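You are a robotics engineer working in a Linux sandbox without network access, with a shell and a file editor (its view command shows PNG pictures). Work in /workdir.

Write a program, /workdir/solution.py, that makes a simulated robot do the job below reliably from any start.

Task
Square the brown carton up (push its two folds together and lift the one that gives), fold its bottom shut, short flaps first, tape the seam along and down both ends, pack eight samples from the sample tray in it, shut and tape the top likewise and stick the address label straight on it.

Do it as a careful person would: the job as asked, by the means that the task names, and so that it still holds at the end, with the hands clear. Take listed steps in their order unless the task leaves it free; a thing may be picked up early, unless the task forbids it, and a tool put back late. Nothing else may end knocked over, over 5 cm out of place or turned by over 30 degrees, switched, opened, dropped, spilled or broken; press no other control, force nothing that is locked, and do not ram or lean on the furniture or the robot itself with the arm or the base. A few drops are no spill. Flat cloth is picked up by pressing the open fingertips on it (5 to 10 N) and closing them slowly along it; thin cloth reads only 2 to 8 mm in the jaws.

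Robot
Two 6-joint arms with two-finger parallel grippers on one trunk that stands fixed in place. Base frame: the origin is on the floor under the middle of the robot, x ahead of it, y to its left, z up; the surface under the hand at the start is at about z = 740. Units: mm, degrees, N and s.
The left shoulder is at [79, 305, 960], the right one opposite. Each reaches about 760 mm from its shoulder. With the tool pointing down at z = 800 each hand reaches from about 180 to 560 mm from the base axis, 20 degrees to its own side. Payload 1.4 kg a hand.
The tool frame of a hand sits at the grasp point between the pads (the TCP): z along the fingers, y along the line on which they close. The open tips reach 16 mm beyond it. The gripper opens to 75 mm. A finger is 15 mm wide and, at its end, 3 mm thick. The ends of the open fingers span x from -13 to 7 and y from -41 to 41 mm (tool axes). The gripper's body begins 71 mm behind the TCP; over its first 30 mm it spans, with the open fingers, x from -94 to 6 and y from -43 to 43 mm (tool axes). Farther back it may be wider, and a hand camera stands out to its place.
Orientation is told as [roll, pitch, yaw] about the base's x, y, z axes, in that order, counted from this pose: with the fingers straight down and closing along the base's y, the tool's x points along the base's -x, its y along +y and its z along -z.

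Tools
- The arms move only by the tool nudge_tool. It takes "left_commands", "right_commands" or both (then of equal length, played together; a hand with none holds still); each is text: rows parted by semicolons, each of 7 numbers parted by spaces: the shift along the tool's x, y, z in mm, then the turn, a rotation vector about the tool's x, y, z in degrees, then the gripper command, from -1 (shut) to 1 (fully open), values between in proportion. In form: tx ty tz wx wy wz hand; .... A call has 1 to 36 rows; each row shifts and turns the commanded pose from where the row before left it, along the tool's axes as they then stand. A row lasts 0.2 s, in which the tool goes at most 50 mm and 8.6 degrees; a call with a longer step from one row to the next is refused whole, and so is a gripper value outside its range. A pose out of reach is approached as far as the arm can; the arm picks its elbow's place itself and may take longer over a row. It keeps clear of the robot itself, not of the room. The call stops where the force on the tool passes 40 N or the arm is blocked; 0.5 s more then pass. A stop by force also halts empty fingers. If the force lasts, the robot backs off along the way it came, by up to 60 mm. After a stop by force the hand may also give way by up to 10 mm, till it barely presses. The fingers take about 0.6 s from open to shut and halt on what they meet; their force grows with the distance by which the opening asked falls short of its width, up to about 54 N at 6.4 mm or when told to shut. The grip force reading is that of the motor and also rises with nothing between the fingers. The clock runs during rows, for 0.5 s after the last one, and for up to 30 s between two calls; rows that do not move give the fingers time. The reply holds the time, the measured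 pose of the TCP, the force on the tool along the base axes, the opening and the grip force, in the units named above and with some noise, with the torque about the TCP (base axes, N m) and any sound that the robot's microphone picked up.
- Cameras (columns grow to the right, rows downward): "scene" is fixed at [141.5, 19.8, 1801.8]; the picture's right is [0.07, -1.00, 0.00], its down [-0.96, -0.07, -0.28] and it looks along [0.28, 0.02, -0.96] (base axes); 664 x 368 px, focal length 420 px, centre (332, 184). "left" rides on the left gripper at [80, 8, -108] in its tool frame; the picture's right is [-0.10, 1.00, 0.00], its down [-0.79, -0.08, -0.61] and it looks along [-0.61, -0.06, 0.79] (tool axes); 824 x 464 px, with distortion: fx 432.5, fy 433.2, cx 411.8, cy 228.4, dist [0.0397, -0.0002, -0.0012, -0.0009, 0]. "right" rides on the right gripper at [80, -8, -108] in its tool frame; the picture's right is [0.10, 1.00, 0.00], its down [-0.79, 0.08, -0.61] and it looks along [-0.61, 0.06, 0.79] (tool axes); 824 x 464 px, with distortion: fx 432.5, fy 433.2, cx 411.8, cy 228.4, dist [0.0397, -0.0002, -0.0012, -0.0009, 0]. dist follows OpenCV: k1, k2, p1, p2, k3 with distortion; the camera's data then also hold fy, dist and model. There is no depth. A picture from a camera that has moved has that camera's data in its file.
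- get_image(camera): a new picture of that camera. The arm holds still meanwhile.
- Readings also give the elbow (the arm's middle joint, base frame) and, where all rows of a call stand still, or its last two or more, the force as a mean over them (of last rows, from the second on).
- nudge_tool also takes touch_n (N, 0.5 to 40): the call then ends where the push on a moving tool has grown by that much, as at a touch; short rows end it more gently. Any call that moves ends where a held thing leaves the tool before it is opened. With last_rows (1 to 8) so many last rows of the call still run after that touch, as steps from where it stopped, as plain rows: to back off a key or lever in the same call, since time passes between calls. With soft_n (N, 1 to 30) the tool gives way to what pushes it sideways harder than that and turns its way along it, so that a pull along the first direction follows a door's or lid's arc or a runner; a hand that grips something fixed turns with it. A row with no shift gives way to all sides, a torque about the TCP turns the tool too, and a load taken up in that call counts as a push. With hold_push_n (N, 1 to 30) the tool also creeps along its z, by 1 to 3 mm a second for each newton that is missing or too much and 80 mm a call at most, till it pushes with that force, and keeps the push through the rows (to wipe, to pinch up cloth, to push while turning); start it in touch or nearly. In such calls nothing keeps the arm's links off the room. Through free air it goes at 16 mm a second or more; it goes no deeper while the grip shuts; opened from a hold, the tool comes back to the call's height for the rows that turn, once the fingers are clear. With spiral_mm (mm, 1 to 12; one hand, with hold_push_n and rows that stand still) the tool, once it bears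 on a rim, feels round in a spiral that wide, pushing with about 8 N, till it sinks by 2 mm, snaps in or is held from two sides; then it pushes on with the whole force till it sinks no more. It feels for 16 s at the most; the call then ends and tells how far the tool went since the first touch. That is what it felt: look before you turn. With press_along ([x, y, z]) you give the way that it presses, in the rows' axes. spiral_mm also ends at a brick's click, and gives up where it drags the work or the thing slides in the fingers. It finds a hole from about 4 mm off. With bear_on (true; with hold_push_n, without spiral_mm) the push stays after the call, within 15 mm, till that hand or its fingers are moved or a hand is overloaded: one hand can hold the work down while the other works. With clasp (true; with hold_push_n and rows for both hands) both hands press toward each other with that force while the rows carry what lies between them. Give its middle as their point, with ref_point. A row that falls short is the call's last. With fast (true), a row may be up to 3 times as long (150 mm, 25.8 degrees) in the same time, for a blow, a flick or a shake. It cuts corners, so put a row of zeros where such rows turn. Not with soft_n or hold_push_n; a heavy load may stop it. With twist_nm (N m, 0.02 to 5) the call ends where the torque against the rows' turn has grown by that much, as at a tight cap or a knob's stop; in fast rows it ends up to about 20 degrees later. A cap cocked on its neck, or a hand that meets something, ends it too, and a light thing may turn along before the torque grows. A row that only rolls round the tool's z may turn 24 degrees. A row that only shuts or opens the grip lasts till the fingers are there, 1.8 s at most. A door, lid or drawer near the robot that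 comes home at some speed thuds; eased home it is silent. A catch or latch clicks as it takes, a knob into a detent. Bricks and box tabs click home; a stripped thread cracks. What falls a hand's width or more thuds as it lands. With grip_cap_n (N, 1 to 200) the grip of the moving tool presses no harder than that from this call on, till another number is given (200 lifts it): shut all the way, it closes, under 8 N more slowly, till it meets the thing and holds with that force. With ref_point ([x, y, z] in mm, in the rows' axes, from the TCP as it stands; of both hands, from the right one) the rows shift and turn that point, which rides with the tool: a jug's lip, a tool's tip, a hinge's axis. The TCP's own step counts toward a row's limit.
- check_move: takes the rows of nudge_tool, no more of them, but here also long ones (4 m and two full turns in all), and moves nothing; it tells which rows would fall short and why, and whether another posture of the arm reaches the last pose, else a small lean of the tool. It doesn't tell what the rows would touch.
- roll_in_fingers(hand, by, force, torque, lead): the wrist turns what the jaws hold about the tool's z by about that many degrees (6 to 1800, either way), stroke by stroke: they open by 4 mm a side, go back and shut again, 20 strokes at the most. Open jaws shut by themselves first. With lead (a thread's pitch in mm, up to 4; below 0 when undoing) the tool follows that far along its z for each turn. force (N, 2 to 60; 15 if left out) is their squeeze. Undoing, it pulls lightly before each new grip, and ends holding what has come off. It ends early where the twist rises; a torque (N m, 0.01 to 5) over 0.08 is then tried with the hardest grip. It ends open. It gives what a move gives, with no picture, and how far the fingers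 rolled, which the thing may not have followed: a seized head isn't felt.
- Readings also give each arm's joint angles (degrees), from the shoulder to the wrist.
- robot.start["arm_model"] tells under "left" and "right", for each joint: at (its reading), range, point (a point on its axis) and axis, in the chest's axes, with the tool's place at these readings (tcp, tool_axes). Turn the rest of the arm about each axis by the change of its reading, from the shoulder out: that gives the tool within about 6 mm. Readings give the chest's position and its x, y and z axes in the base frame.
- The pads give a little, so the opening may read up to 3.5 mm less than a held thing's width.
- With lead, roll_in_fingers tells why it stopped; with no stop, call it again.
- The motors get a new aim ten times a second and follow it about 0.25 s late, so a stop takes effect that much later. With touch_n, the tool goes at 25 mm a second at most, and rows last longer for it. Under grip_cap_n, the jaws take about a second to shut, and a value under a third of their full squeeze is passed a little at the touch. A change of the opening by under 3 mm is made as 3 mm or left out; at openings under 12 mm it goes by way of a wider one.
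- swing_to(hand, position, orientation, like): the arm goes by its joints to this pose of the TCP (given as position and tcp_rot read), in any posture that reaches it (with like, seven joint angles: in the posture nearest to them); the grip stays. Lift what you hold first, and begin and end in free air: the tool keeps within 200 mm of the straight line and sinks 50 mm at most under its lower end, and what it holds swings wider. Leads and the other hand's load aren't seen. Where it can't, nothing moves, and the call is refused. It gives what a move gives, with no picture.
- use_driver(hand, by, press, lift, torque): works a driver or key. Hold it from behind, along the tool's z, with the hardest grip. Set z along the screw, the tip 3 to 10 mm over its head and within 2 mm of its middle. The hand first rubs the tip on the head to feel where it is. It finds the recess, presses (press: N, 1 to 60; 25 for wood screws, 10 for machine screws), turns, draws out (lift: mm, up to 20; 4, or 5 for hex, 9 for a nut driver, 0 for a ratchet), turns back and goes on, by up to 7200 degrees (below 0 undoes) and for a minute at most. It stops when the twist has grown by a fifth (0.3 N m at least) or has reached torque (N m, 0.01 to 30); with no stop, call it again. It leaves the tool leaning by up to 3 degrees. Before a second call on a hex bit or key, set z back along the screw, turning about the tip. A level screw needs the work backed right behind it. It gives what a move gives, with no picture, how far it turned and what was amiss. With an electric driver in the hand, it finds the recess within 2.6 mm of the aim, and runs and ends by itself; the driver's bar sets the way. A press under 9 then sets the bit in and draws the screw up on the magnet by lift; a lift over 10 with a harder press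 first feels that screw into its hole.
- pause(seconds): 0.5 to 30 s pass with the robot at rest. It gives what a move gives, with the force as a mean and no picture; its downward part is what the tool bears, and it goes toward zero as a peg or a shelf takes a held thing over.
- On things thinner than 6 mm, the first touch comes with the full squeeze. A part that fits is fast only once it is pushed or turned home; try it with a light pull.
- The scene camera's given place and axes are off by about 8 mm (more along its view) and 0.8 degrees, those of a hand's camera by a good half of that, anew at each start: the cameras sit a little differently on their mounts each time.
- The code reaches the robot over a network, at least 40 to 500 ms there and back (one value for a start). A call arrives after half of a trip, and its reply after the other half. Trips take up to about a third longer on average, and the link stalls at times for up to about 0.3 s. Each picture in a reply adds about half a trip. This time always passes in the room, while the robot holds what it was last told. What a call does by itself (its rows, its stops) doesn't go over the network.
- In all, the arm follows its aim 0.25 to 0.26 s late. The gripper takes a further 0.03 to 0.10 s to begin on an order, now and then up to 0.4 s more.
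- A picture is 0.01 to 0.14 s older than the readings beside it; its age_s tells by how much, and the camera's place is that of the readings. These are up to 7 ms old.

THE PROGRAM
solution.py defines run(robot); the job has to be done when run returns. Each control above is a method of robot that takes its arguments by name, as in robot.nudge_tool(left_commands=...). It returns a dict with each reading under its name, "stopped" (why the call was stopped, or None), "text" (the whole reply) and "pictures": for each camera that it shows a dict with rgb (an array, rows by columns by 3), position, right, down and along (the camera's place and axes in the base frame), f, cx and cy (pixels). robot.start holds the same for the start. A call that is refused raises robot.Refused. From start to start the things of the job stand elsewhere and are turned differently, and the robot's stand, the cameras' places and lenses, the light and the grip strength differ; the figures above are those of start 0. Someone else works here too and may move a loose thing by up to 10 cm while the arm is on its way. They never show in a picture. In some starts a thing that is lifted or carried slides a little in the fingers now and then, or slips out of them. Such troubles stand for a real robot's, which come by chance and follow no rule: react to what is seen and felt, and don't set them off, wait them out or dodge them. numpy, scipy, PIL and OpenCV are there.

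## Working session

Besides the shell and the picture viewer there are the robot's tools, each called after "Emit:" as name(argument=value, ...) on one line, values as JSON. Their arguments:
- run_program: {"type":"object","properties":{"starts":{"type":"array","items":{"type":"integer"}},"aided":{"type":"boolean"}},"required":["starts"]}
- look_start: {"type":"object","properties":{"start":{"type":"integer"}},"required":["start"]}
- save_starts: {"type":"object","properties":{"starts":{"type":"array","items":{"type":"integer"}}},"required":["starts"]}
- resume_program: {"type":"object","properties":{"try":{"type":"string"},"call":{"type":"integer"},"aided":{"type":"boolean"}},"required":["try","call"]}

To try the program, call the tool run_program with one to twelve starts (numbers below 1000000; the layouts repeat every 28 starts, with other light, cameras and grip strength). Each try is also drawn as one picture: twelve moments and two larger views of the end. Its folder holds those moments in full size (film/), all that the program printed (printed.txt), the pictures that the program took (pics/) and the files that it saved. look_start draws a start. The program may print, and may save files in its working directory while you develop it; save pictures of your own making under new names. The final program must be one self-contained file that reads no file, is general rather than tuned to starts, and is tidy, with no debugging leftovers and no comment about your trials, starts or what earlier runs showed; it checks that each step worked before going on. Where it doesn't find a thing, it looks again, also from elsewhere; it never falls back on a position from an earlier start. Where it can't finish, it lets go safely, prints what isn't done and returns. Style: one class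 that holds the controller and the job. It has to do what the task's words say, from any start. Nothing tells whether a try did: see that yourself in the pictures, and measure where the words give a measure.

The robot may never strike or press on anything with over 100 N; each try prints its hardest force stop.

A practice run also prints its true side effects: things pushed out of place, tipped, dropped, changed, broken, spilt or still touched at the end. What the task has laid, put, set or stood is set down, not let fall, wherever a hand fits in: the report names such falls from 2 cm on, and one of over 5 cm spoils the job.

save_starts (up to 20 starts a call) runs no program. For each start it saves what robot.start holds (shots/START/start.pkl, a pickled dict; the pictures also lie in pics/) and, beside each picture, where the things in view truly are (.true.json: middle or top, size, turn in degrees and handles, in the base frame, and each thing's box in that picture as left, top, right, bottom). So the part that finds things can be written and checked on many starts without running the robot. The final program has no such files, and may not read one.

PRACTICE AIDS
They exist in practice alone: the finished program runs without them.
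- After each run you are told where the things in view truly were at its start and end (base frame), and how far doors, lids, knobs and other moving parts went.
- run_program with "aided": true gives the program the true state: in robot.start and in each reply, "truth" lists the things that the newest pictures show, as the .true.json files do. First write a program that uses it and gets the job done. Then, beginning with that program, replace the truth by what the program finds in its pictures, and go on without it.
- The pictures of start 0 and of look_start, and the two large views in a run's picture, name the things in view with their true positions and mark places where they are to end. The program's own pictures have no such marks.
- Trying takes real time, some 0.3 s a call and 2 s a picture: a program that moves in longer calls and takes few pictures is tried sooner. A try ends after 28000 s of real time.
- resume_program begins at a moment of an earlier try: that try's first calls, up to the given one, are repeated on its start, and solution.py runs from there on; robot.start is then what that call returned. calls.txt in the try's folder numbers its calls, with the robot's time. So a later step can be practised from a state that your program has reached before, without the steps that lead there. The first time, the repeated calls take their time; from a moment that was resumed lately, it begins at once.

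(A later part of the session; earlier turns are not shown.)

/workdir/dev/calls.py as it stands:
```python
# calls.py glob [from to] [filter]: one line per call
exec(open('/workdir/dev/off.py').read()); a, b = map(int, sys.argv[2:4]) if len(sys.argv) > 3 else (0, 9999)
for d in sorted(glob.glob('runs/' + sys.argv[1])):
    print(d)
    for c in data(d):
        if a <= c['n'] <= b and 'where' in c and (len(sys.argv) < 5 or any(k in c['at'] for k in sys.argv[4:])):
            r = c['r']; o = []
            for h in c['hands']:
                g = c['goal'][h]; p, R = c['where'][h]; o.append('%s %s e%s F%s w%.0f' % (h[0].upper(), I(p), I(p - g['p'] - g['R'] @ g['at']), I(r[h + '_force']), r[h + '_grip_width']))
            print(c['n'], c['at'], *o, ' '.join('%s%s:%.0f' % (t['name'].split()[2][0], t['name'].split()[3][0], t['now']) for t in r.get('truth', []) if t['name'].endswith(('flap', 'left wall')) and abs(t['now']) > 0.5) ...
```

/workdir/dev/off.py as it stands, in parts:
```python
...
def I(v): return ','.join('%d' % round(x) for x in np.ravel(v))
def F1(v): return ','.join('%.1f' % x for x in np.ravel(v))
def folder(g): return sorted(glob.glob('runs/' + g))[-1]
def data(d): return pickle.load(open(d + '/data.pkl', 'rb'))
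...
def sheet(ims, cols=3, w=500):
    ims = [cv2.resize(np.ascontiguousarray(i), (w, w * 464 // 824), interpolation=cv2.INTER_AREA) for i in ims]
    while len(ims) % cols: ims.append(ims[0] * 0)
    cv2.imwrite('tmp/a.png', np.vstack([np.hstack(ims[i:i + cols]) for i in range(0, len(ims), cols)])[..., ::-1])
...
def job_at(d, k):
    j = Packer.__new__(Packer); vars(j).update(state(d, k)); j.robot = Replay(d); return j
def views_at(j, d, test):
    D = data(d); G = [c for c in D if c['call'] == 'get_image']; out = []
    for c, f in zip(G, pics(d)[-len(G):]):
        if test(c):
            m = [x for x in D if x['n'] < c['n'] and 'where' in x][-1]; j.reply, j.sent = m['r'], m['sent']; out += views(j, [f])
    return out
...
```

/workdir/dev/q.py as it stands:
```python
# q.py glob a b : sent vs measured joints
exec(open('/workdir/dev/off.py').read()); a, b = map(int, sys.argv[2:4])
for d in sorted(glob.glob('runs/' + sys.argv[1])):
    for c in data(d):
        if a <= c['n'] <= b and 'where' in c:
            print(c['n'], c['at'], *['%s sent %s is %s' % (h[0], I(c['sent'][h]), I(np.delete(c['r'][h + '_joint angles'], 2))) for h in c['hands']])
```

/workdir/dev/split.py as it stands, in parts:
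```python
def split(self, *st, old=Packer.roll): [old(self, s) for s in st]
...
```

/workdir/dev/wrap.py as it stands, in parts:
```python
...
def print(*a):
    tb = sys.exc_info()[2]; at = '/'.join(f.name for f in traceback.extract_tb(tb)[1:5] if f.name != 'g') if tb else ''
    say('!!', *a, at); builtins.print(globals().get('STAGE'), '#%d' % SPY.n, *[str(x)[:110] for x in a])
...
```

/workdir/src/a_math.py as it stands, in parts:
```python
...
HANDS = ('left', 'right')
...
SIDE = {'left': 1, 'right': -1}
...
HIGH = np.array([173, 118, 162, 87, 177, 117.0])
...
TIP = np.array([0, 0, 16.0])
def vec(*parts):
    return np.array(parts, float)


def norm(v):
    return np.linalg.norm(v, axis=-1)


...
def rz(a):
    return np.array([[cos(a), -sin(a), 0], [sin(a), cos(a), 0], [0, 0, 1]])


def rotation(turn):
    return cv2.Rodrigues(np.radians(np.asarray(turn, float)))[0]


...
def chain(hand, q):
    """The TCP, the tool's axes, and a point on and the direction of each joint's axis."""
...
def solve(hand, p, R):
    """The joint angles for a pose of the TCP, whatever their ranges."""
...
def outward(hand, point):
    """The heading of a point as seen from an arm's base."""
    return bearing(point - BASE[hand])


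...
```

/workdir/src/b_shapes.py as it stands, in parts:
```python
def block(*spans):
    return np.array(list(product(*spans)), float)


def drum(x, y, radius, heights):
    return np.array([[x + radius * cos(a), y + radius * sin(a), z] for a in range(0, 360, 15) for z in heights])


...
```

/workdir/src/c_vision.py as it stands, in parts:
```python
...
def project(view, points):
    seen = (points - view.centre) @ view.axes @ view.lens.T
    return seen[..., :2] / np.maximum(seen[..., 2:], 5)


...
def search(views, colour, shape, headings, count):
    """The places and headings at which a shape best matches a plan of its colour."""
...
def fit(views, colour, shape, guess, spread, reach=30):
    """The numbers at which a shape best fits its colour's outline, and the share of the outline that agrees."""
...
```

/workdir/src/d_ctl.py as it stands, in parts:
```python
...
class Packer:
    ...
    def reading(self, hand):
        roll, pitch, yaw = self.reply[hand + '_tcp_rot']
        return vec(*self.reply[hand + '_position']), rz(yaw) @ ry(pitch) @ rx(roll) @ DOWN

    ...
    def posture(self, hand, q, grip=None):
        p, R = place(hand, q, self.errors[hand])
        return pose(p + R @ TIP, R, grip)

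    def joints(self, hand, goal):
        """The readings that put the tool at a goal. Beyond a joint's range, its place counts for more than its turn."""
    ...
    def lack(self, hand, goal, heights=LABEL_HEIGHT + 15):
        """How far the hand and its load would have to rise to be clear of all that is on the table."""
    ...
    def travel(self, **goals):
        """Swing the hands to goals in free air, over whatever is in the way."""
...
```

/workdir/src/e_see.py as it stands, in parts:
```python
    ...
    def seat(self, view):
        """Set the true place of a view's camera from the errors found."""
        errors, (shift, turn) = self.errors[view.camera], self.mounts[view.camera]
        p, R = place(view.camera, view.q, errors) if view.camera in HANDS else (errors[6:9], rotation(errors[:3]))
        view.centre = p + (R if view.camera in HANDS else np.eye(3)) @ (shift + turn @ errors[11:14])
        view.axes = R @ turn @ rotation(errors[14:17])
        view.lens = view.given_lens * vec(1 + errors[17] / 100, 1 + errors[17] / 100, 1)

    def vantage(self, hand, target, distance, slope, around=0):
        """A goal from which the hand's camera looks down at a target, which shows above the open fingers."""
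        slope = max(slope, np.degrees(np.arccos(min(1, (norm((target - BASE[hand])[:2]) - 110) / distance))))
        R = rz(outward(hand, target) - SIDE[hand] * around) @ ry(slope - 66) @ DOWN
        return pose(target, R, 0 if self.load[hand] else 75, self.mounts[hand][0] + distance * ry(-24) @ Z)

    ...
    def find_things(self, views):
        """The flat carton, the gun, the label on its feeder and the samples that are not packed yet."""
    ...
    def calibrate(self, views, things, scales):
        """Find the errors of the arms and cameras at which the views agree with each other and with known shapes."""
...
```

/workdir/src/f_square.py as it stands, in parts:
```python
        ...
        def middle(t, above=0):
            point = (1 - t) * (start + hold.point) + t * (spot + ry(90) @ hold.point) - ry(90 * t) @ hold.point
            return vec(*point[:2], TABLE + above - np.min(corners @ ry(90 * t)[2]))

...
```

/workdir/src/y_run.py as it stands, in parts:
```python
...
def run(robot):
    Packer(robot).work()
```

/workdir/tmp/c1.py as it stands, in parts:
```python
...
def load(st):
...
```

Emit:
run_program(starts=[39,40,42,43,45,46,48,49,50,52,54,55], aided=true)

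```text
start 39: the simulator could not run this start; take another

start 40: the simulator could not run this start; take another

start 42: the simulator could not run this start; take another

start 43: the program ran to its end; ended at 1652 s after 557 calls; force stops 0; side effects: none; picture: runs/087_start43/film.png
truly, at the start (base frame, mm): brown carton middle [498.0, -6.0, 742.0], turned -92.0 degrees; sample middle [575.0, 239.0, 768.0], turned -117.0 degrees; brown carton inside top [449.0, -4.0, 818.0], turned -92.0 degrees; sample middle [645.0, 206.0, 768.0], turned -103.0 degrees; sample middle [504.0, 272.0, 768.0], turned -106.0 degrees; sample middle [434.0, 305.0, 768.0], turned -120.0 degrees; sample middle [540.0, 348.0, 768.0], turned -113.0 degrees; sample middle [610.0, 315.0, 768.0], turned -124.0 degrees; sample middle [469.0, 382.0, 768.0], turned -127.0 degrees; sample middle [681.0, 282.0, 768.0], turned -110.0 degrees; address label middle [535.0, -514.0, 820.0], turned -90.0 degrees; brown carton front bottom flap middle [404.0, -2.0, 742.0], turned to 0.0 degrees (shut 90.0, open 0.0); brown carton left bottom flap middle [410.0, 33.0, 748.0], turned to 0.0 degrees (shut 90.0, open 0.0); brown carton back bottom flap middle [398.0, -152.0, 751.0], turned to 0.0 degrees (shut 90.0, open 0.0); brown carton right bottom flap middle [401.0, -187.0, 744.0], turned to -0.0 degrees (shut 90.0, open 0.0); brown carton left wall middle [500.0, 29.0, 748.0], turned to 2.0 degrees (shut 90.0, open 0.0)
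truly, at the end (base frame, mm): brown carton middle [397.0, 28.0, 797.0], turned 17.0 degrees; address label middle [429.0, -74.0, 855.0], turned -74.0 degrees; brown carton left top flap middle [348.0, -67.0, 849.0], turned to 90.0 degrees (shut 90.0, open 0.0); brown carton front top flap middle [408.0, -8.0, 853.0], turned to 90.3 degrees (shut 90.0, open 0.0); brown carton back top flap middle [429.0, -82.0, 853.0], turned to 90.3 degrees (shut 90.0, open 0.0); brown carton left wall middle [312.0, -78.0, 797.0], turned to 90.5 degrees (shut 90.0, open 0.0); brown carton back wall middle [440.0, -119.0, 797.0], turned to 89.5 degrees (shut 90.0, open 0.0); brown carton right top flap middle [489.0, -23.0, 849.0], turned to 90.0 degrees (shut 90.0, open 0.0); brown carton front bottom flap middle [408.0, -8.0, 742.0], turned to 90.0 degrees (shut 90.0, open 0.0); brown carton back bottom flap middle [429.0, -82.0, 742.0], turned to 90.0 degrees (shut 90.0, open 0.0); brown carton right wall middle [525.0, -12.0, 797.0], turned to 90.5 degrees (shut 90.0, open 0.0); red tape gun middle [523.0, -366.0, 774.0], turned 0.0 degrees; sample tray middle [557.0, 294.0, 746.0], turned -115.0 degrees; tape gun tray middle [530.0, -441.0, 746.0], turned -90.0 degrees
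truly, parts that move: brown carton front bottom flap turns from 90 (shut) to 0 (open) degrees: 0 at the start, -4.9 to 90.3 on the way, 90 at the end; brown carton left bottom flap turns from 90 (shut) to 0 (open) degrees: 0 at the start, 0 to 141.1 on the way, 89.7 at the end; brown carton back bottom flap turns from 90 (shut) to 0 (open) degrees: 0 at the start, -0.2 to 90.3 on the way, 90 at the end; brown carton right bottom flap turns from 90 (shut) to 0 (open) degrees: -0 at the start, -0 to 143.3 on the way, 89.7 at the end; brown carton left wall turns from 90 (shut) to 0 (open) degrees: 2 at the start, 2 to 105.3 on the way, 90.5 at the end; brown carton back wall turns from 90 (shut) to 0 (open) degrees: 178 at the start, 45 to 178 on the way, 89.5 at the end; brown carton right top flap turns from 90 (shut) to 0 (open) degrees: -0 at the start, -0 to 135.4 on the way, 90 at the end; brown carton right wall turns from 90 (shut) to 0 (open) degrees: 2 at the start, 2 to 135 on the way, 90.5 at the end
18 #335 Mishap: left hand out of reach, approached as far as the arm can
20 #392 Mishap: fewer than eight samples stand in the carton
20 #415 Mishap: fewer than eight samples stand in the carton
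26 #557 done

start 45: the program ran to its end; ended at 1550 s after 576 calls; force stops 0; side effects: none; picture: runs/087_start45/film.png
truly, at the start (base frame, mm): brown carton middle [418.0, 92.0, 742.0], turned -73.0 degrees; sample middle [406.0, 350.0, 768.0], turned 104.0 degrees; brown carton inside top [370.0, 78.0, 818.0], turned -73.0 degrees; sample middle [446.0, 458.0, 768.0], turned 122.0 degrees; sample middle [478.0, 380.0, 768.0], turned 115.0 degrees; sample middle [374.0, 428.0, 768.0], turned 111.0 degrees; sample middle [517.0, 488.0, 768.0], turned 108.0 degrees; sample middle [302.0, 397.0, 768.0], turned 125.0 degrees; sample middle [335.0, 320.0, 768.0], turned 118.0 degrees; sample middle [550.0, 411.0, 768.0], turned 101.0 degrees; address label middle [435.0, -414.0, 820.0], turned -90.0 degrees; brown carton front bottom flap middle [328.0, 65.0, 742.0], turned to 0.0 degrees (shut 90.0, open 0.0); brown carton left bottom flap middle [321.0, 99.0, 748.0], turned to 0.0 degrees (shut 90.0, open 0.0); brown carton back bottom flap middle [373.0, -79.0, 751.0], turned to 0.0 degrees (shut 90.0, open 0.0); sample tray middle [426.0, 404.0, 746.0], turned 113.0 degrees; brown carton left wall middle [407.0, 126.0, 748.0], turned to 2.0 degrees (shut 90.0, open 0.0)
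truly, at the end (base frame, mm): brown carton middle [403.0, 28.0, 797.0], turned 18.0 degrees; address label middle [439.0, -72.0, 855.0], turned -73.0 degrees; brown carton left top flap middle [356.0, -68.0, 849.0], turned to 90.0 degrees (shut 90.0, open 0.0); brown carton front top flap middle [415.0, -8.0, 853.0], turned to 90.3 degrees (shut 90.0, open 0.0); brown carton left wall middle [320.0, -79.0, 797.0], turned to 90.2 degrees (shut 90.0, open 0.0); brown carton back top flap middle [438.0, -82.0, 853.0], turned to 90.3 degrees (shut 90.0, open 0.0); brown carton back wall middle [450.0, -118.0, 797.0], turned to 89.8 degrees (shut 90.0, open 0.0); brown carton right top flap middle [497.0, -22.0, 849.0], turned to 90.0 degrees (shut 90.0, open 0.0); red tape gun middle [427.0, -266.0, 774.0], turned 0.0 degrees; brown carton front bottom flap middle [415.0, -8.0, 742.0], turned to 90.0 degrees (shut 90.0, open 0.0); brown carton back bottom flap middle [438.0, -82.0, 742.0], turned to 90.0 degrees (shut 90.0, open 0.0); brown carton right wall middle [533.0, -11.0, 797.0], turned to 90.2 degrees (shut 90.0, open 0.0); tape gun tray middle [430.0, -341.0, 746.0], turned -90.0 degrees; label feeder middle [461.0, -414.0, 782.0], turned -90.0 degrees; sample tray middle [426.0, 404.0, 746.0], turned 113.0 degrees
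truly, parts that move: brown carton front bottom flap turns from 90 (shut) to 0 (open) degrees: 0 at the start, -3.9 to 90.3 on the way, 90 at the end; brown carton left bottom flap turns from 90 (shut) to 0 (open) degrees: 0 at the start, 0 to 139.4 on the way, 89.7 at the end; brown carton back bottom flap turns from 90 (shut) to 0 (open) degrees: 0 at the start, -0.6 to 90.3 on the way, 90 at the end; brown carton left wall turns from 90 (shut) to 0 (open) degrees: 2 at the start, 2 to 105.6 on the way, 90.2 at the end; brown carton left top flap turns from 90 (shut) to 0 (open) degrees: 0 at the start, -0.9 to 136.3 on the way, 90 at the end; brown carton front top flap turns from 90 (shut) to 0 (open) degrees: 0 at the start, -14.9 to 90.3 on the way, 90.3 at the end; brown carton right wall turns from 90 (shut) to 0 (open) degrees: 2 at the start, 2 to 135 on the way, 90.2 at the end; brown carton back wall turns from 90 (shut) to 0 (open) degrees: 178 at the start, 45 to 178 on the way, 89.8 at the end
20 #359 Mishap: fewer than eight samples stand in the carton
20 #382 Mishap: fewer than eight samples stand in the carton
25 #496 Mishap: right hand out of reach, approached as far as the arm can
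26 #576 done

start 46: the simulator could not run this start; take another

start 48: the simulator could not run this start; take another

start 49: the program ran to its end; ended at 322 s after 154 calls; force stops 0; side effects: none; picture: runs/087_start49/film.png
truly, at the start (base frame, mm): brown carton middle [489.0, 149.0, 742.0], turned -98.0 degrees; sample middle [513.0, 385.0, 768.0], turned -86.0 degrees; brown carton inside top [440.0, 156.0, 818.0], turned -98.0 degrees; sample middle [505.0, 469.0, 768.0], turned -93.0 degrees; sample middle [591.0, 393.0, 768.0], turned -72.0 degrees; sample middle [427.0, 461.0, 768.0], turned -82.0 degrees; sample middle [583.0, 477.0, 768.0], turned -79.0 degrees; sample middle [350.0, 453.0, 768.0], turned -96.0 degrees; sample middle [358.0, 370.0, 768.0], turned -89.0 degrees; sample middle [436.0, 378.0, 768.0], turned -75.0 degrees; brown carton back bottom flap middle [376.0, 13.0, 751.0], turned to 0.0 degrees (shut 90.0, open 0.0); brown carton right bottom flap middle [375.0, -22.0, 744.0], turned to -0.0 degrees (shut 90.0, open 0.0); brown carton front bottom flap middle [396.0, 162.0, 742.0], turned to 0.0 degrees (shut 90.0, open 0.0); brown carton back wall middle [469.0, 1.0, 751.0], turned to 178.0 degrees (shut 90.0, open 0.0); brown carton left bottom flap middle [404.0, 196.0, 748.0], turned to 0.0 degrees (shut 90.0, open 0.0); brown carton left wall middle [494.0, 184.0, 748.0], turned to 2.0 degrees (shut 90.0, open 0.0)
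truly, at the end (base frame, mm): brown carton middle [461.0, 87.0, 742.0], turned -93.0 degrees; sample middle [513.0, 385.0, 768.0], turned -86.0 degrees; sample middle [505.0, 469.0, 768.0], turned -93.0 degrees; sample middle [591.0, 393.0, 768.0], turned -72.0 degrees; sample middle [427.0, 461.0, 768.0], turned -82.0 degrees; sample middle [583.0, 477.0, 768.0], turned -79.0 degrees; sample middle [350.0, 453.0, 768.0], turned -96.0 degrees; sample middle [358.0, 370.0, 768.0], turned -89.0 degrees; sample middle [436.0, 378.0, 768.0], turned -75.0 degrees; address label middle [485.0, -364.0, 820.0], turned -90.0 degrees; red tape gun middle [476.0, -217.0, 774.0], turned 0.0 degrees; label feeder middle [511.0, -364.0, 782.0], turned -90.0 degrees; sample tray middle [470.0, 423.0, 746.0], turned -84.0 degrees; tape gun tray middle [480.0, -291.0, 746.0], turned -90.0 degrees; brown carton right wall middle [454.0, -51.0, 813.0], turned to 69.1 degrees (shut 90.0, open 0.0); brown carton right top flap middle [544.0, -56.0, 813.0], turned to -0.0 degrees (shut 90.0, open 0.0)
truly, parts that move: brown carton back bottom flap turns from 90 (shut) to 0 (open) degrees: 0 at the start, 0 to 0 on the way, 0 at the end; brown carton right bottom flap turns from 90 (shut) to 0 (open) degrees: -0 at the start, -0 to -0 on the way, 0 at the end; brown carton front bottom flap turns from 90 (shut) to 0 (open) degrees: 0 at the start, 0 to 0.6 on the way, 0.6 at the end; brown carton back wall turns from 90 (shut) to 0 (open) degrees: 178 at the start, 45 to 178 on the way, 110.9 at the end; brown carton left bottom flap turns from 90 (shut) to 0 (open) degrees: 0 at the start, 0 to 0 on the way, -0 at the end; brown carton left wall turns from 90 (shut) to 0 (open) degrees: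 2 at the start, 2 to 106.4 on the way, 69.1 at the end; brown carton left top flap turns from 90 (shut) to 0 (open) degrees: 0 at the start, 0 to 2.9 on the way, 1.3 at the end; brown carton front top flap turns from 90 (shut) to 0 (open) degrees: 0 at the start, 0 to 0 on the way, 0 at the end
1 #88 Mishap: the carton does not stay square
1 #109 Mishap: the carton does not stay square
1 #130 Mishap: the carton does not stay square
1 #151 Mishap: the carton does not stay square
1 #151 FAIL #151 RuntimeError('a step failed time and again') [('attempt', 1327)]

start 50: the simulator could not run this start; take another

start 52: the simulator could not run this start; take another

start 54: the simulator could not run this start; take another

start 55: the simulator could not run this start; take another
```

```bash
cd /workdir; ls runs/ | tail -14; ls runs/087_start39 2>/dev/null | head; for s in 43 45; do grep -e '!!' -e count -e tape\  -e 'label ' -e around runs/087_start$s/log.txt | cut -c1-200; grep jars runs/087_start$s/log.txt | awk 'NF==9' | tail -1; done; head -12 runs/087_start49/log.txt | cut -c1-150; grep -h -A4 "== 1 sq" runs/08[357]*/log.txt | grep -o "cor [6-9][0-9.]*" | tr '\n' ' '
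```

```text
086_start37
087_start39
087_start40
087_start42
087_start43
087_start45
087_start46
087_start48
087_start49
087_start50
087_start52
087_start54
087_start55
x024
log.txt
pics
printed.txt
solution.py
gun 522.0,-366.9,0.4 label 531.1,-513.8,-0.3 corr -295,178
== 6 tape #141 t429
   tape 200 192 190 173 169 183 189 179 | 224 215 213 | 118 110 118
!! Mishap: left hand out of reach, approached as far as the arm can pack/travel/move/play
#362 around {'gun': ['522,-367,0'], 'label': ['530,-515,0'], 'sample': ['431,306,0', '467,384,0']} None | T {('469,382,768', -127.0, 0), ('434,303,768', -122.0, 0)}
== 20 count_samples #390 t1118
   count ['1.00', '0.92', '0.88', '0.85', '0.73', '0.58']
!! Mishap: fewer than eight samples stand in the carton count_samples/insist/expect
#413 around {'gun': ['522,-367,0'], 'label': ['530,-515,0']} None | T set()
   count ['1.00', '1.00', '0.88', '0.85', '0.73', '0.58']
!! Mishap: fewer than eight samples stand in the carton count_samples/insist/expect
#436 around {'gun': ['522,-365,1'], 'label': ['531,-513,0']} None | T set()
   count ['1.00', '0.96', '0.88', '0.85', '0.73', '0.54']
== 25 tape #488 t1421
   tape 191 191 182 178 192 196 198 241 | 219 209 206 | 115 99 92
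== 26 label #536 t1579
   label 3,-31,67 yaw -1.0 1 [854.0, 873.0]
   label 1,-30,58 yaw -1.0 0 [854.0, 855.0]
   label 1,-30,58 yaw -1.0 0 [854.0, 855.0]
#557 label fit 425,-75,16 -0.1,0.1,-0.3 0.84
!! done 
   jars -76,32,770 -76,-31,770 -41,4,770 78,-31,770 77,32,770 43,-3,770 -1,-34,767 0,33,767
gun 414.9,-268.9,0.4 label 423.9,-415.6,-0.1 corr -197,259
== 6 tape #141 t394
   tape nan nan 174 174 187 193 196 197 | 214 206 203 | 119 105 113
== 20 count_samples #357 t946
   count ['1.00', '1.00', '0.92', '0.92', '0.88', '0.81']
!! Mishap: fewer than eight samples stand in the carton count_samples/insist/expect
#380 around {'gun': ['421,-271,0'], 'label': ['424,-416,0']} None | T set()
   count ['1.00', '1.00', '0.92', '0.92', '0.88', '0.81']
!! Mishap: fewer than eight samples stand in the carton count_samples/insist/expect
#403 around {'gun': ['421,-270,0'], 'label': ['424,-415,0']} None | T set()
   count ['1.00', '1.00', '0.92', '0.92', '0.92', '0.81']
== 25 tape #455 t1215
!! Mishap: right hand out of reach, approached as far as the arm can tape/put_back/let_go/jaws
#517 around {'gun': ['427,-269,0'], 'label': ['424,-416,0']} None | T set()
   tape 153 152 181 194 199 203 202 233 | 200 175 166 | 105 91 97
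== 26 label #555 t1485
   label 5,-30,66 yaw -1.0 0 [854.0, 872.0]
   label 3,-29,59 yaw -1.0 0 [854.0, 857.0]
   label 3,-29,58 yaw -1.0 0 [854.0, 855.0]
#576 label fit 428,-77,18 -0.4,1.5,-0.8 0.78
!! done 
   jars -76,33,770 -80,-32,770 -41,2,770 84,-31,770 84,32,770 46,0,770 -1,-32,767 -3,34,767
== 0 survey #0 t0
gun 474.9,-220.7,0.3 label 483.9,-367.1,0.1 corr -149,311
== 1 square_up #60 t93
#64 carton 478,73,746 hd -98.2 cor 2.0 0,0,0,0 ok 0.98/3 | T ('489,149,742', -98.0) lb:0 fb:0 bb:0 lw:2
#70 carton 459,77,746 hd -90.7 cor 2.0 0,0,0,0 ok 0.98/3 | T ('461,155,742', -90.0) lb:0 bb:0 fb:0
#88 carton 459,58,814 hd -92.9 cor 69.2 0,0,0,0 ok 0.93/21 | T ('461,87,742', -93.0) bb:0 rb:0 lb:-0 lw:69
!! Mishap: the carton does not stay square square_up/expect
#97 carton 459,57,813 hd -93.3 cor 68.7 0,0,0,0 ok 0.89/3 | T ('461,87,742', -93.0) bb:0 lb:-0 rb:0 lw:69
#109 around {'gun': ['475,-222,0'], 'label': ['483,-368,0'], 'sample': ['503,468,0', '581,476,0', '512,384,0', '434,376,0', '348,452,0', '425,460,0', 
!! Mishap: the carton does not stay square square_up/expect
#118 carton 460,57,813 hd -93.0 cor 68.7 0,0,0,0 ok 0.89/3 | T ('461,87,742', -93.0) bb:0 lb:-0 rb:0 lw:69
#130 around {'gun': ['474,-221,1'], 'label': ['484,-367,0'], 'sample': ['503,467,0', '581,474,0', '512,383,0', '426,459,0', '589,390,0', '434,375,0', 
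cor 89.8 cor 73.0 cor 88.8 cor 89.9 cor 89.1 cor 89.7 cor 89.5 cor 89.4 cor 88.0 cor 89.2 cor 89.3 cor 88.9 cor 89.8 cor 89.2 cor 89.7 cor 89.5 cor 88.7 cor 90.1 cor 90.0 cor 69.2 
```

```bash
cd /workdir && python dev/calls.py 087_start43 333 336 | cut -c1-260; python dev/q.py 087_start43 333 336;  python dev/calls.py 087_start45 490 499 | cut -c1-260; python dev/q.py 087_start45 493 497; python dev/calls.py 087_start49 70 86 | cut -c1-160
```

```text
runs/087_start43
333 take:674 L 431,305,751 e-1,-2,6 F2,0,1 w44 ft:1 lt:1 
334 take:676 L 431,305,843 e-1,-2,3 F0,0,-2 w44 ft:1 lt:1 bt:1 
335 pack:1242 L 439,141,963 e78,166,-19 F-3,1,-3 w44 bt:1 ft:1 lt:1  row 7 (row 7: joint 4 at its end (1 is at the shoulder); short by 7.0 mm and 1.0 degrees)
336 back_off:697 L 442,139,965 e0,1,-2 F3,0,1 w44 R 270,-157,982 e1,4,-2 F0,0,0 w75 bt:1 ft:1 lt:1 
333 take:674 l sent -1,46,86,52,91,2 is 0,45,85,53,91,2
334 take:676 l sent -1,39,75,70,91,2 is 0,39,74,70,91,2
335 pack:1242 l sent 44,42,42,84,84,-1 is 21,43,45,88,88,1
336 back_off:697 l sent 21,42,46,87,87,1 is 21,42,47,87,87,1 r sent 31,-17,115,59,84,-15 is 32,-16,115,58,84,-15
runs/087_start45
490 lift_off:661 L 442,9,885 e0,1,-4 F0,0,-1 w0 ft:90 rt:90 bt:90 lt:90 fb:90 rb:90 bb:90 lw:90 
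491 park:658 L 342,301,978 e-1,-1,0 F-1,0,-1 w0 lt:90 lw:90 ft:90 bt:90 rt:90 fb:90 rb:90 
492 put_back:687 R 364,-285,961 e0,1,3 F-3,0,-5 w22 bt:90 lt:90 lw:90 ft:90 rt:90 bb:90 
493 put_back:688 R 361,-283,800 e1,3,2 F0,-1,-3 w22 lw:90 bt:90 bb:90 lt:90 ft:90 fb:90 
494 put_back:689 R 373,-285,777 e13,1,5 F-3,0,2 w22 bb:90 lw:90 bt:90 lt:90 fb:90 rb:90 
495 put_back:691 R 373,-285,776 e13,1,4 F-1,1,2 w22 bb:90 lw:90 bt:90 lt:90 fb:90 rb:90 
496 let_go:664 R 374,-286,776 e14,0,4 F0,0,0 w52 bb:90 lw:90 bt:90 lt:90 fb:90 rb:90  row 1 (row 1: the arm can't take that pose from this posture; short by 0.0 mm and 3.0 degrees)
497 back_off:697 L 341,301,978 e-2,-1,0 F1,1,0 w8 R 360,-286,754 e-17,1,-6 F2,0,-1 w60 bb:90 lw:90 bt:90 lt:90 fb:90 rb:90 
498 park:658 L 342,301,978 e-1,-1,0 F-2,2,-1 w8 bb:90 lw:90 bt:90 lt:90 fb:90 rb:90 
499 anchor:581 L 343,302,978 e0,0,0 F-2,-1,-1 w8 bb:90 lw:90 bt:90 lt:90 fb:90 rb:90 
493 put_back:688 r sent 3,17,129,15,90,2 is 3,17,129,17,90,2
494 put_back:689 r sent 2,21,130,9,90,2 is 3,21,130,9,90,2
495 put_back:691 r sent 2,22,131,11,90,2 is 3,22,131,8,90,2
496 let_go:664 r sent 2,22,131,11,90,2 is 3,21,131,8,90,2
497 back_off:697 l sent 0,5,95,70,90,0 is 0,5,95,70,90,0 r sent 3,21,131,8,90,2 is 3,20,134,6,90,2
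runs/087_start49
71 squeeze:934 L 450,276,770 e0,3,1 F0,-1,1 w0 R 443,-121,770 e-1,-1,1 F-1,0,1 w0 lw:2 
72 squeeze:935 L 452,273,743 e0,2,4 F-1,2,12 w0 R 446,-118,742 e-1,-1,3 F0,-2,10 w0 lw:2 
73 squeeze:937 L 451,272,744 e-1,1,-1 F2,1,-1 w0 R 444,-117,748 e-3,0,-2 F1,1,-2 w0 lw:2 
74 squeeze:938 L 453,260,747 e1,-2,2 F0,7,-1 w0 R 447,-106,754 e0,2,1 F-2,-9,-1 w0 lw:2 
75 squeeze:941 L 453,259,746 e1,-3,1 F-2,18,0 w0 R 447,-105,758 e0,2,0 F2,-18,-1 w0 lw:5 
76 squeeze:941 L 453,260,746 e1,-2,1 F0,18,-1 w0 R 447,-104,768 e0,2,-3 F0,-19,0 w0 lw:9 
77 squeeze:941 L 453,261,745 e2,-1,0 F4,14,3 w0 R 447,-96,795 e0,3,-2 F0,-13,1 w0 lw:20 
78 squeeze:941 L 453,262,745 e1,1,0 F2,12,0 w0 R 447,-77,831 e-1,3,0 F0,-11,3 w0 lw:35 
79 squeeze:945 L 454,189,747 e3,-3,3 F-1,4,-2 w0 R 443,-4,892 e-5,-1,1 F-3,-5,2 w0 lw:106 lt:3 
80 squeeze:947 L 457,452,934 e3,0,1 F-4,-2,-1 w0  
81 squeeze:948 R 448,79,855 e-2,-4,13 F-1,-7,13 w0 fb:1 
82 squeeze:949 fb:1 
83 squeeze:950 R 447,-81,890 e0,0,0 F2,1,0 w0  
84 squeeze:951 R 446,-82,928 e-2,-1,-1 F0,-1,-1 w0  
85 view_carton:855 L 326,195,991 e-1,1,0 F1,0,2 w75 R 351,-72,992 e-1,0,0 F1,2,1 w75 lw:69 
```

```bash
cd /workdir && for s in 39 40 42 46 48 50 52 54 55; do echo "$s: $(ls runs/087_start$s/pics | wc -l) $(stat -c %y runs/087_start$s/log.txt | cut -c12-19) $(grep == runs/087_start$s/log.txt | tail -1) :: $(tail -1 runs/087_start$s/log.txt | cut -c1-70) :: $(cat runs/087_start$s/printed.txt | cut -c1-90 | tr '\n' '|')"; done; stat -c '%n %y' runs/087_start4[359]/log.txt; cat > tmp/s.py <<'E'
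exec(open('/workdir/dev/off.py').read())
d = folder('087_start43'); D = data(d); j = job_at(d, 17)
print([x['range'] for x in j.robot.start['arm_model']['left']['joints']] if 'joints' in j.robot.start['arm_model']['left'] else j.robot.start['arm_model']['left'].keys())
c = [x for x in D if x['n'] == 334][0]; j.sent = dict(c['sent']); j.goal = {h: Record(**g) for h, g in c['goal'].items()}; j.reply = c['r']; g = Record(**[x for x in D if x['n'] == 335][0]['goal']['left'])
home = j.goal['left']; j.load['left'] = Record(weight=.6, middle=TIP, points=home.at + drum(0, 0, 23, (0, 46)) @ home.R); j.grip['left'] = 0
class R:
    def nudge_tool(s, left_commands):
        p, M = chain('left', c['sent']['left'])[:2]
        for k, r in enumerate(left_commands.split(';')):
            v = np.array(r.split(), float); p, M = p + M @ v[:3], M @ rotation(v[3:6]); print(k + 1, I(p), F1(solve('left', p, M)), '%.0f %.1f' % (norm(v[:3]), norm(v[3:6])))
        raise KeyError
j.robot = R()
with suppress(KeyError): j.travel(left=g)
for x in D:
    if x['n'] in (334, 335, 336, 367, 368): j.reply = x['r']; print(x['n'], x['r']['left_position'], F1(solve('left', *j.reading('left'))), x['r']['left_joint angles'], F1(x['sent']['left']))
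E
python tmp/s.py
```

```text
39: 84 10:15:09 == 0 survey #0 t0 :: == 0 survey #0 t0 :: 
40: 84 10:15:03 == 0 survey #0 t0 :: == 0 survey #0 t0 :: 
42: 84 10:15:45 == 0 survey #0 t0 :: == 0 survey #0 t0 :: 
46: 84 10:15:04 == 0 survey #0 t0 :: == 0 survey #0 t0 :: 
48: 84 10:15:40 == 0 survey #0 t0 :: == 0 survey #0 t0 :: 
50: 84 10:15:44 == 0 survey #0 t0 :: == 0 survey #0 t0 :: 
52: 84 10:15:40 == 0 survey #0 t0 :: == 0 survey #0 t0 :: 
54: 78 10:16:17 == 0 survey #0 t0 :: == 0 survey #0 t0 :: 
55: 84 10:15:09 == 0 survey #0 t0 :: == 0 survey #0 t0 :: 
runs/087_start43/log.txt 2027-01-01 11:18:16.946578535 +0000
runs/087_start45/log.txt 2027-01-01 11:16:59.424804164 +0000
runs/087_start49/log.txt 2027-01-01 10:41:22.400002655 +0000
dict_keys(['at', 'range', 'point', 'axis', 'slides', 'tcp', 'tool_axes'])
1 436,305,886 -0.6,38.5,75.1,69.5,90.8,1.5 0 0.0
2 444,274,896 3.8,38.9,71.8,71.0,90.1,1.3 34 4.9
3 449,241,907 8.2,39.2,68.4,72.5,89.4,1.1 35 4.9
4 451,208,918 12.6,39.6,65.1,74.0,88.6,0.9 35 4.9
5 449,174,929 17.1,40.0,61.8,75.5,87.9,0.6 36 4.9
6 446,157,956 19.3,40.7,54.4,81.5,87.5,0.5 32 2.5
7 444,140,982 21.4,41.8,46.2,87.1,87.2,0.4 32 2.8
8 435,107,993 25.8,41.3,44.2,87.0,86.4,0.3 36 5.3
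9 422,74,1005 30.2,40.9,42.3,87.0,85.7,0.1 37 5.3
10 406,43,1007 34.6,40.7,42.0,86.1,84.9,-0.0 35 5.0
11 387,13,1008 39.1,40.7,42.0,85.1,84.2,-0.3 36 4.9
12 365,-15,1009 43.5,40.6,42.0,84.3,83.5,-0.5 36 5.0
13 366,-16,997 43.6,42.1,42.0,84.5,83.6,-0.7 11 1.7
334 [435.8, 303.2, 888.2] -0.3,38.7,74.3,70.4,90.9,1.6 [-0.3, 38.7, 0.0, 74.3, 70.4, 90.9, 1.6] -0.6,38.5,75.1,69.5,90.8,1.5
335 [444.3, 141.8, 981.3] 21.3,42.7,45.0,88.0,87.5,0.8 [21.3, 42.6, 0.0, 45.2, 87.9, 87.5, 0.7] 43.6,42.1,42.0,84.5,83.6,-0.7
336 [444.2, 142.8, 979.6] 21.1,41.8,46.9,86.7,87.4,0.7 [21.1, 41.8, 0.0, 46.9, 86.7, 87.3, 0.8] 21.3,41.8,46.3,87.1,87.4,0.8
367 [436.4, 303.5, 883.1] -0.4,38.8,75.3,69.0,90.6,1.5 [-0.4, 38.8, 0.0, 75.2, 69.1, 90.6, 1.5] -0.5,38.4,75.2,69.5,90.8,1.5
368 [363.7, -15.3, 999.0] 43.8,42.6,40.7,85.8,83.8,-0.5 [43.8, 42.5, 0.0, 40.9, 85.6, 83.8, -0.5] 43.5,42.1,42.0,84.9,83.6,-0.9
```

```bash
cd /workdir && free -m; cat /sys/fs/cgroup/memory.max /sys/fs/cgroup/memory.events /sys/fs/cgroup/memory.peak 2>/dev/null; df -h /workdir | tail -1; for s in 39 40 42 46 48 50 52 54 55 43; do echo $s $(stat -c %y runs/087_start$s/pics/0{54,55,56,57,58,59,60,61,62}_*png 2>/dev/null | cut -c12-19) $(stat -c %y runs/087_start$s/printed.txt | cut -c12-19); done; cat > tmp/s.py <<'E'
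exec(open('/workdir/dev/off.py').read())
import resource
d = folder('087_start43'); j = job_at(d, 0); print(j.robot.start['arm_model']['left']['range'])
def r(s): print(s, '%.1f s' % time.process_time(), resource.getrusage(0).ru_maxrss // 1024, 'MB')
r('start'); j.carton = j.trays = None
V = views_at(j, d, lambda c: c['at'].startswith('survey')); r('views')
j.calibrate(V[:35], [], (30, 15, 8, 4, 2, 1, 0.6, 0.6)); r('cal')
f = j.find_things(V); r('find')
j.calibrate(V, [(n, x) for n in f for x in f[n]], (4, 2, 1)); r('cal2')
E
python tmp/s.py
```

```text
               total        used        free      shared  buff/cache   available
Mem:            3987         369        3519          13         328        3618
Swap:              0           0           0
/dev/vda        252G  4.4G   77G   6% /
39 00:00:00 00:00:00 00:00:00 00:00:00 00:00:00 10:15:08
40 00:00:00 00:00:00 00:00:00 00:00:00 00:00:00 10:15:02
42 00:00:00 00:00:00 00:00:00 00:00:00 00:00:00 00:00:00 10:15:44
46 00:00:00 00:00:00 00:00:00 00:00:00 00:00:00 10:15:03
48 00:00:00 00:00:00 00:00:00 00:00:00 00:00:00 10:15:40
50 00:00:00 00:00:00 00:00:00 00:00:00 00:00:00 10:15:44
52 00:00:00 00:00:00 00:00:00 00:00:00 00:00:00 10:15:39
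54 00:00:00 00:00:00 00:00:00 00:00:00 00:00:00 10:16:17
55 00:00:00 00:00:00 00:00:00 00:00:00 00:00:00 10:15:08
43 00:00:00 00:00:00 00:00:00 00:00:00 00:00:00 00:00:00 11:18:16
[[-148.0, 173.0], [-88.0, 118.0], [0.0, 0.0], [2.0, 175.0], [-88.0, 88.0], [2.0, 178.0], [-118.0, 118.0]]
start 0.6 s 98 MB
views 1.9 s 181 MB
cal 13.0 s 287 MB
find 20.2 s 412 MB
cal2 32.2 s 478 MB
```

```bash
cd /workdir && dmesg 2>/dev/null | grep -i -e "out of memory" -e "killed process" | tail -12 | cut -c1-170; cat >> tmp/s.py <<'E'
import cProfile, pstats
for v in V: v.shades = {}
cProfile.run('f = j.find_things(V); j.calibrate(V, [(n, x) for n in f for x in f[n]], (4, 2, 1))', 'tmp/p')
pstats.Stats('tmp/p').sort_stats('cumtime').print_stats(26)
E
python tmp/s.py | tail -30 | cut -c1-110
```

```text
   ncalls  tottime  percall  cumtime  percall filename:lineno(function)
        1    0.000    0.000   12.407   12.407 {built-in method builtins.exec}
        1    0.000    0.000   12.407   12.407 <string>:1(<module>)
        1    0.002    0.002    7.806    7.806 <string>:819(calibrate)
      178    0.019    0.000    5.147    0.029 <string>:405(improve)
      267    0.011    0.000    4.879    0.018 <string>:827(fault)
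        1    0.000    0.000    4.600    4.600 <string>:779(find_things)
        4    0.000    0.000    4.600    1.150 <string>:436(spot)
      208    0.004    0.000    3.680    0.018 <string>:393(outlines)
     8320    0.030    0.000    3.676    0.000 <string>:394(<genexpr>)
     8112    1.119    0.000    3.645    0.000 <string>:367(outline)
       25    0.004    0.000    3.490    0.140 <string>:413(fit)
    10413    0.073    0.000    3.438    0.000 <string>:731(seat)
    10148    0.058    0.000    3.306    0.000 <string>:117(place)
    10148    0.306    0.000    2.617    0.000 <string>:108(sag)
        1    0.167    0.167    2.348    2.348 <string>:277(matches)
       39    1.953    0.050    1.953    0.050 {method 'detectAndCompute' of 'cv2.Feature2D' objects}
    20296    0.328    0.000    1.142    0.000 <string>:80(chain)
       29    0.014    0.000    1.110    0.038 <string>:348(search)
   212803    0.107    0.000    1.022    0.000 <string>:36(norm)
    26936    0.633    0.000    0.931    0.000 <string>:327(pick)
        4    0.059    0.015    0.927    0.232 <string>:334(share)
     3662    0.390    0.000    0.785    0.000 <string>:397(gaps)
```

```bash
cd /workdir; cat > tmp/s.py <<'E'
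exec(open('/workdir/dev/off.py').read()); ims = []
for st in (43, 45):
    d = folder('087_start%d' % st); j = job_at(d, 19); v = views_at(j, d, lambda c: c['at'].startswith('count'))[0]; im = v.rgb.copy()
    for g in search([v], 'red', cap_shape, [0], 12):
        p, a = fit([v], 'red', cap_shape, g, vec(10, 10, 5), 16); print(I(g), I(p), '%.2f' % a, end='; '); cv2.circle(im, np.int32(project(v, vec(*p[:2], 791))), 4, (0, 255, 0), -1)
    ims.append(im); print()
sheet(ims, 2, 700)
E
python tmp/s.py
```

```text
452,-48,0 455,-52,0 0.88; 408,-92,0 409,-94,0 0.85; 348,-36,0 352,-36,0 1.00; 400,12,0 402,8,0 0.92; 404,-48,0 406,-49,0 0.73; 352,20,0 353,18,0 0.58; 
456,-52,0 458,-53,0 0.92; 408,-92,0 411,-96,0 0.88; 348,-32,0 351,-33,0 1.00; 396,16,0 398,13,0 0.96; 408,-48,0 407,-47,0 0.81; 344,24,0 349,18,0 0.92; 272,-264,0 272,-267,0 0.20; 
```

View /workdir/tmp/a.png

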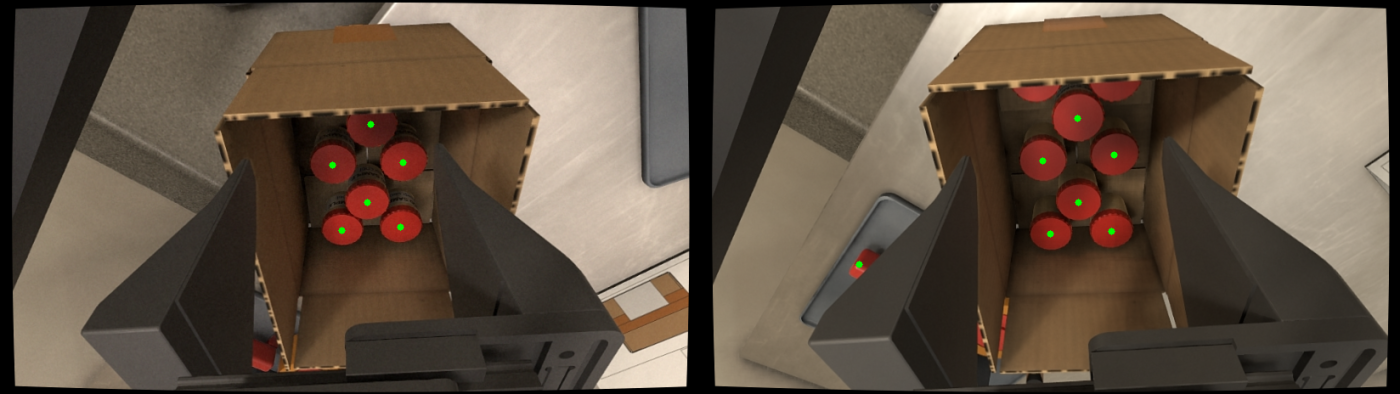

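```bash
cd /workdir && cat > tmp/s.py <<'E'
exec(open('/workdir/dev/off.py').read()); HIGH[3] = 85.5
j = job_at(folder('087_start43'), 19); j.carton.middle = vec(378, -15, 798)
for hand in HANDS:
 for around in (-105, 105):
  for slope, back in ((90, 0), (90, 15)):
    o = []
    for y in (-70, -15, 15):
        j.carton.middle[1] = y; C = j.carton.middle
        g = j.vantage(hand, C - back * rz(outward(hand, C) - SIDE[hand] * around) @ X, 300, slope, around); q = j.joints(hand, g)
        v = Record(camera=hand, q=q, given_lens=np.array([[432, 0, 412], [0, 432, 228], [0, 0, 1.]])); j.seat(v)
        P = project(v, C + block((-100, 100), (-55, 55), (-5,)) @ rz(j.carton.heading).T)
        o.append('cam %s px %s..%s lack %.0f' % (I((v.centre - C) @ rz(j.carton.heading)), I(P.min(0)), I(P.max(0)), j.lack(hand, j.posture(hand, q))))
    print(hand, around, back, I(q), *o, sep=' | ')
E
python tmp/s.py; for d in runs/085_start{29,30,32,53} runs/083_start31 runs/087_start4{3,5,9}; do python dev/calls.py ${d#runs/} 70 130 | grep squeeze | tail -4 | head -1 | cut -c1-90; done
```

```text
left | -105 | 0 | 23,39,63,83,66,87 | cam 19,4,304 px 278,21..588,229 lack 0 | cam 4,1,304 px 272,11..588,234 lack 0 | cam 3,1,304 px 269,4..588,239 lack 0
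left | -105 | 15 | 25,40,61,83,66,87 | cam 18,18,304 px 283,48..587,246 lack 0 | cam 1,16,304 px 278,39..587,250 lack 0 | cam -2,15,304 px 275,33..588,255 lack 0
left | 105 | 0 | 59,33,73,78,114,-87 | cam 2,0,304 px 261,-14..586,250 lack 0 | cam -3,1,304 px 263,-3..584,241 lack 0 | cam -3,1,304 px 264,3..581,235 lack 0
left | 105 | 15 | 57,34,71,79,114,-87 | cam -1,-15,304 px 264,15..584,267 lack 0 | cam -6,-14,304 px 267,26..581,257 lack 0 | cam -6,-14,304 px 268,33..578,251 lack 0
right | -105 | 0 | 27,41,59,81,67,87 | cam -3,-3,290 px 252,-73..504,279 lack 0 | cam -3,-3,290 px 266,-66..491,275 lack 0 | cam -2,-3,290 px 273,-63..484,272 lack 0
right | -105 | 15 | 29,42,57,82,67,87 | cam 11,-8,290 px 256,-43..496,297 lack 0 | cam 12,-7,290 px 269,-36..483,293 lack 0 | cam 12,-6,290 px 276,-33..477,290 lack 0
right | 105 | 0 | 63,36,67,78,115,-87 | cam 1,4,290 px 279,-71..509,275 lack 0 | cam 1,4,290 px 266,-76..522,279 lack 0 | cam 1,4,290 px 260,-77..527,280 lack 0
right | 105 | 15 | 61,37,65,78,115,-87 | cam -14,2,290 px 285,-41..502,293 lack 0 | cam -14,0,290 px 271,-47..515,297 lack 0 | cam -14,-1,290 px 265,-48..521,299 lack 0
81 squeeze:916 R 409,-72,854 e-2,-8,11 F1,-7,19 w0  
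122 squeeze:916 R 441,-18,855 e-1,-8,14 F4,-5,18 w0  
81 squeeze:916 R 432,-19,854 e-1,-6,12 F0,-7,15 w0  
81 squeeze:916 R 400,-60,855 e-2,-5,12 F-1,-7,18 w0  
81 squeeze:904 R 423,105,855 e-2,-3,13 F2,-4,15 w0  
81 squeeze:948 R 447,-26,854 e-1,-3,13 F-2,-6,14 w0  
81 squeeze:948 R 432,41,854 e-1,-8,13 F4,-4,16 w0  
81 squeeze:948 R 448,79,855 e-2,-4,13 F-1,-7,13 w0 fb:1 
```

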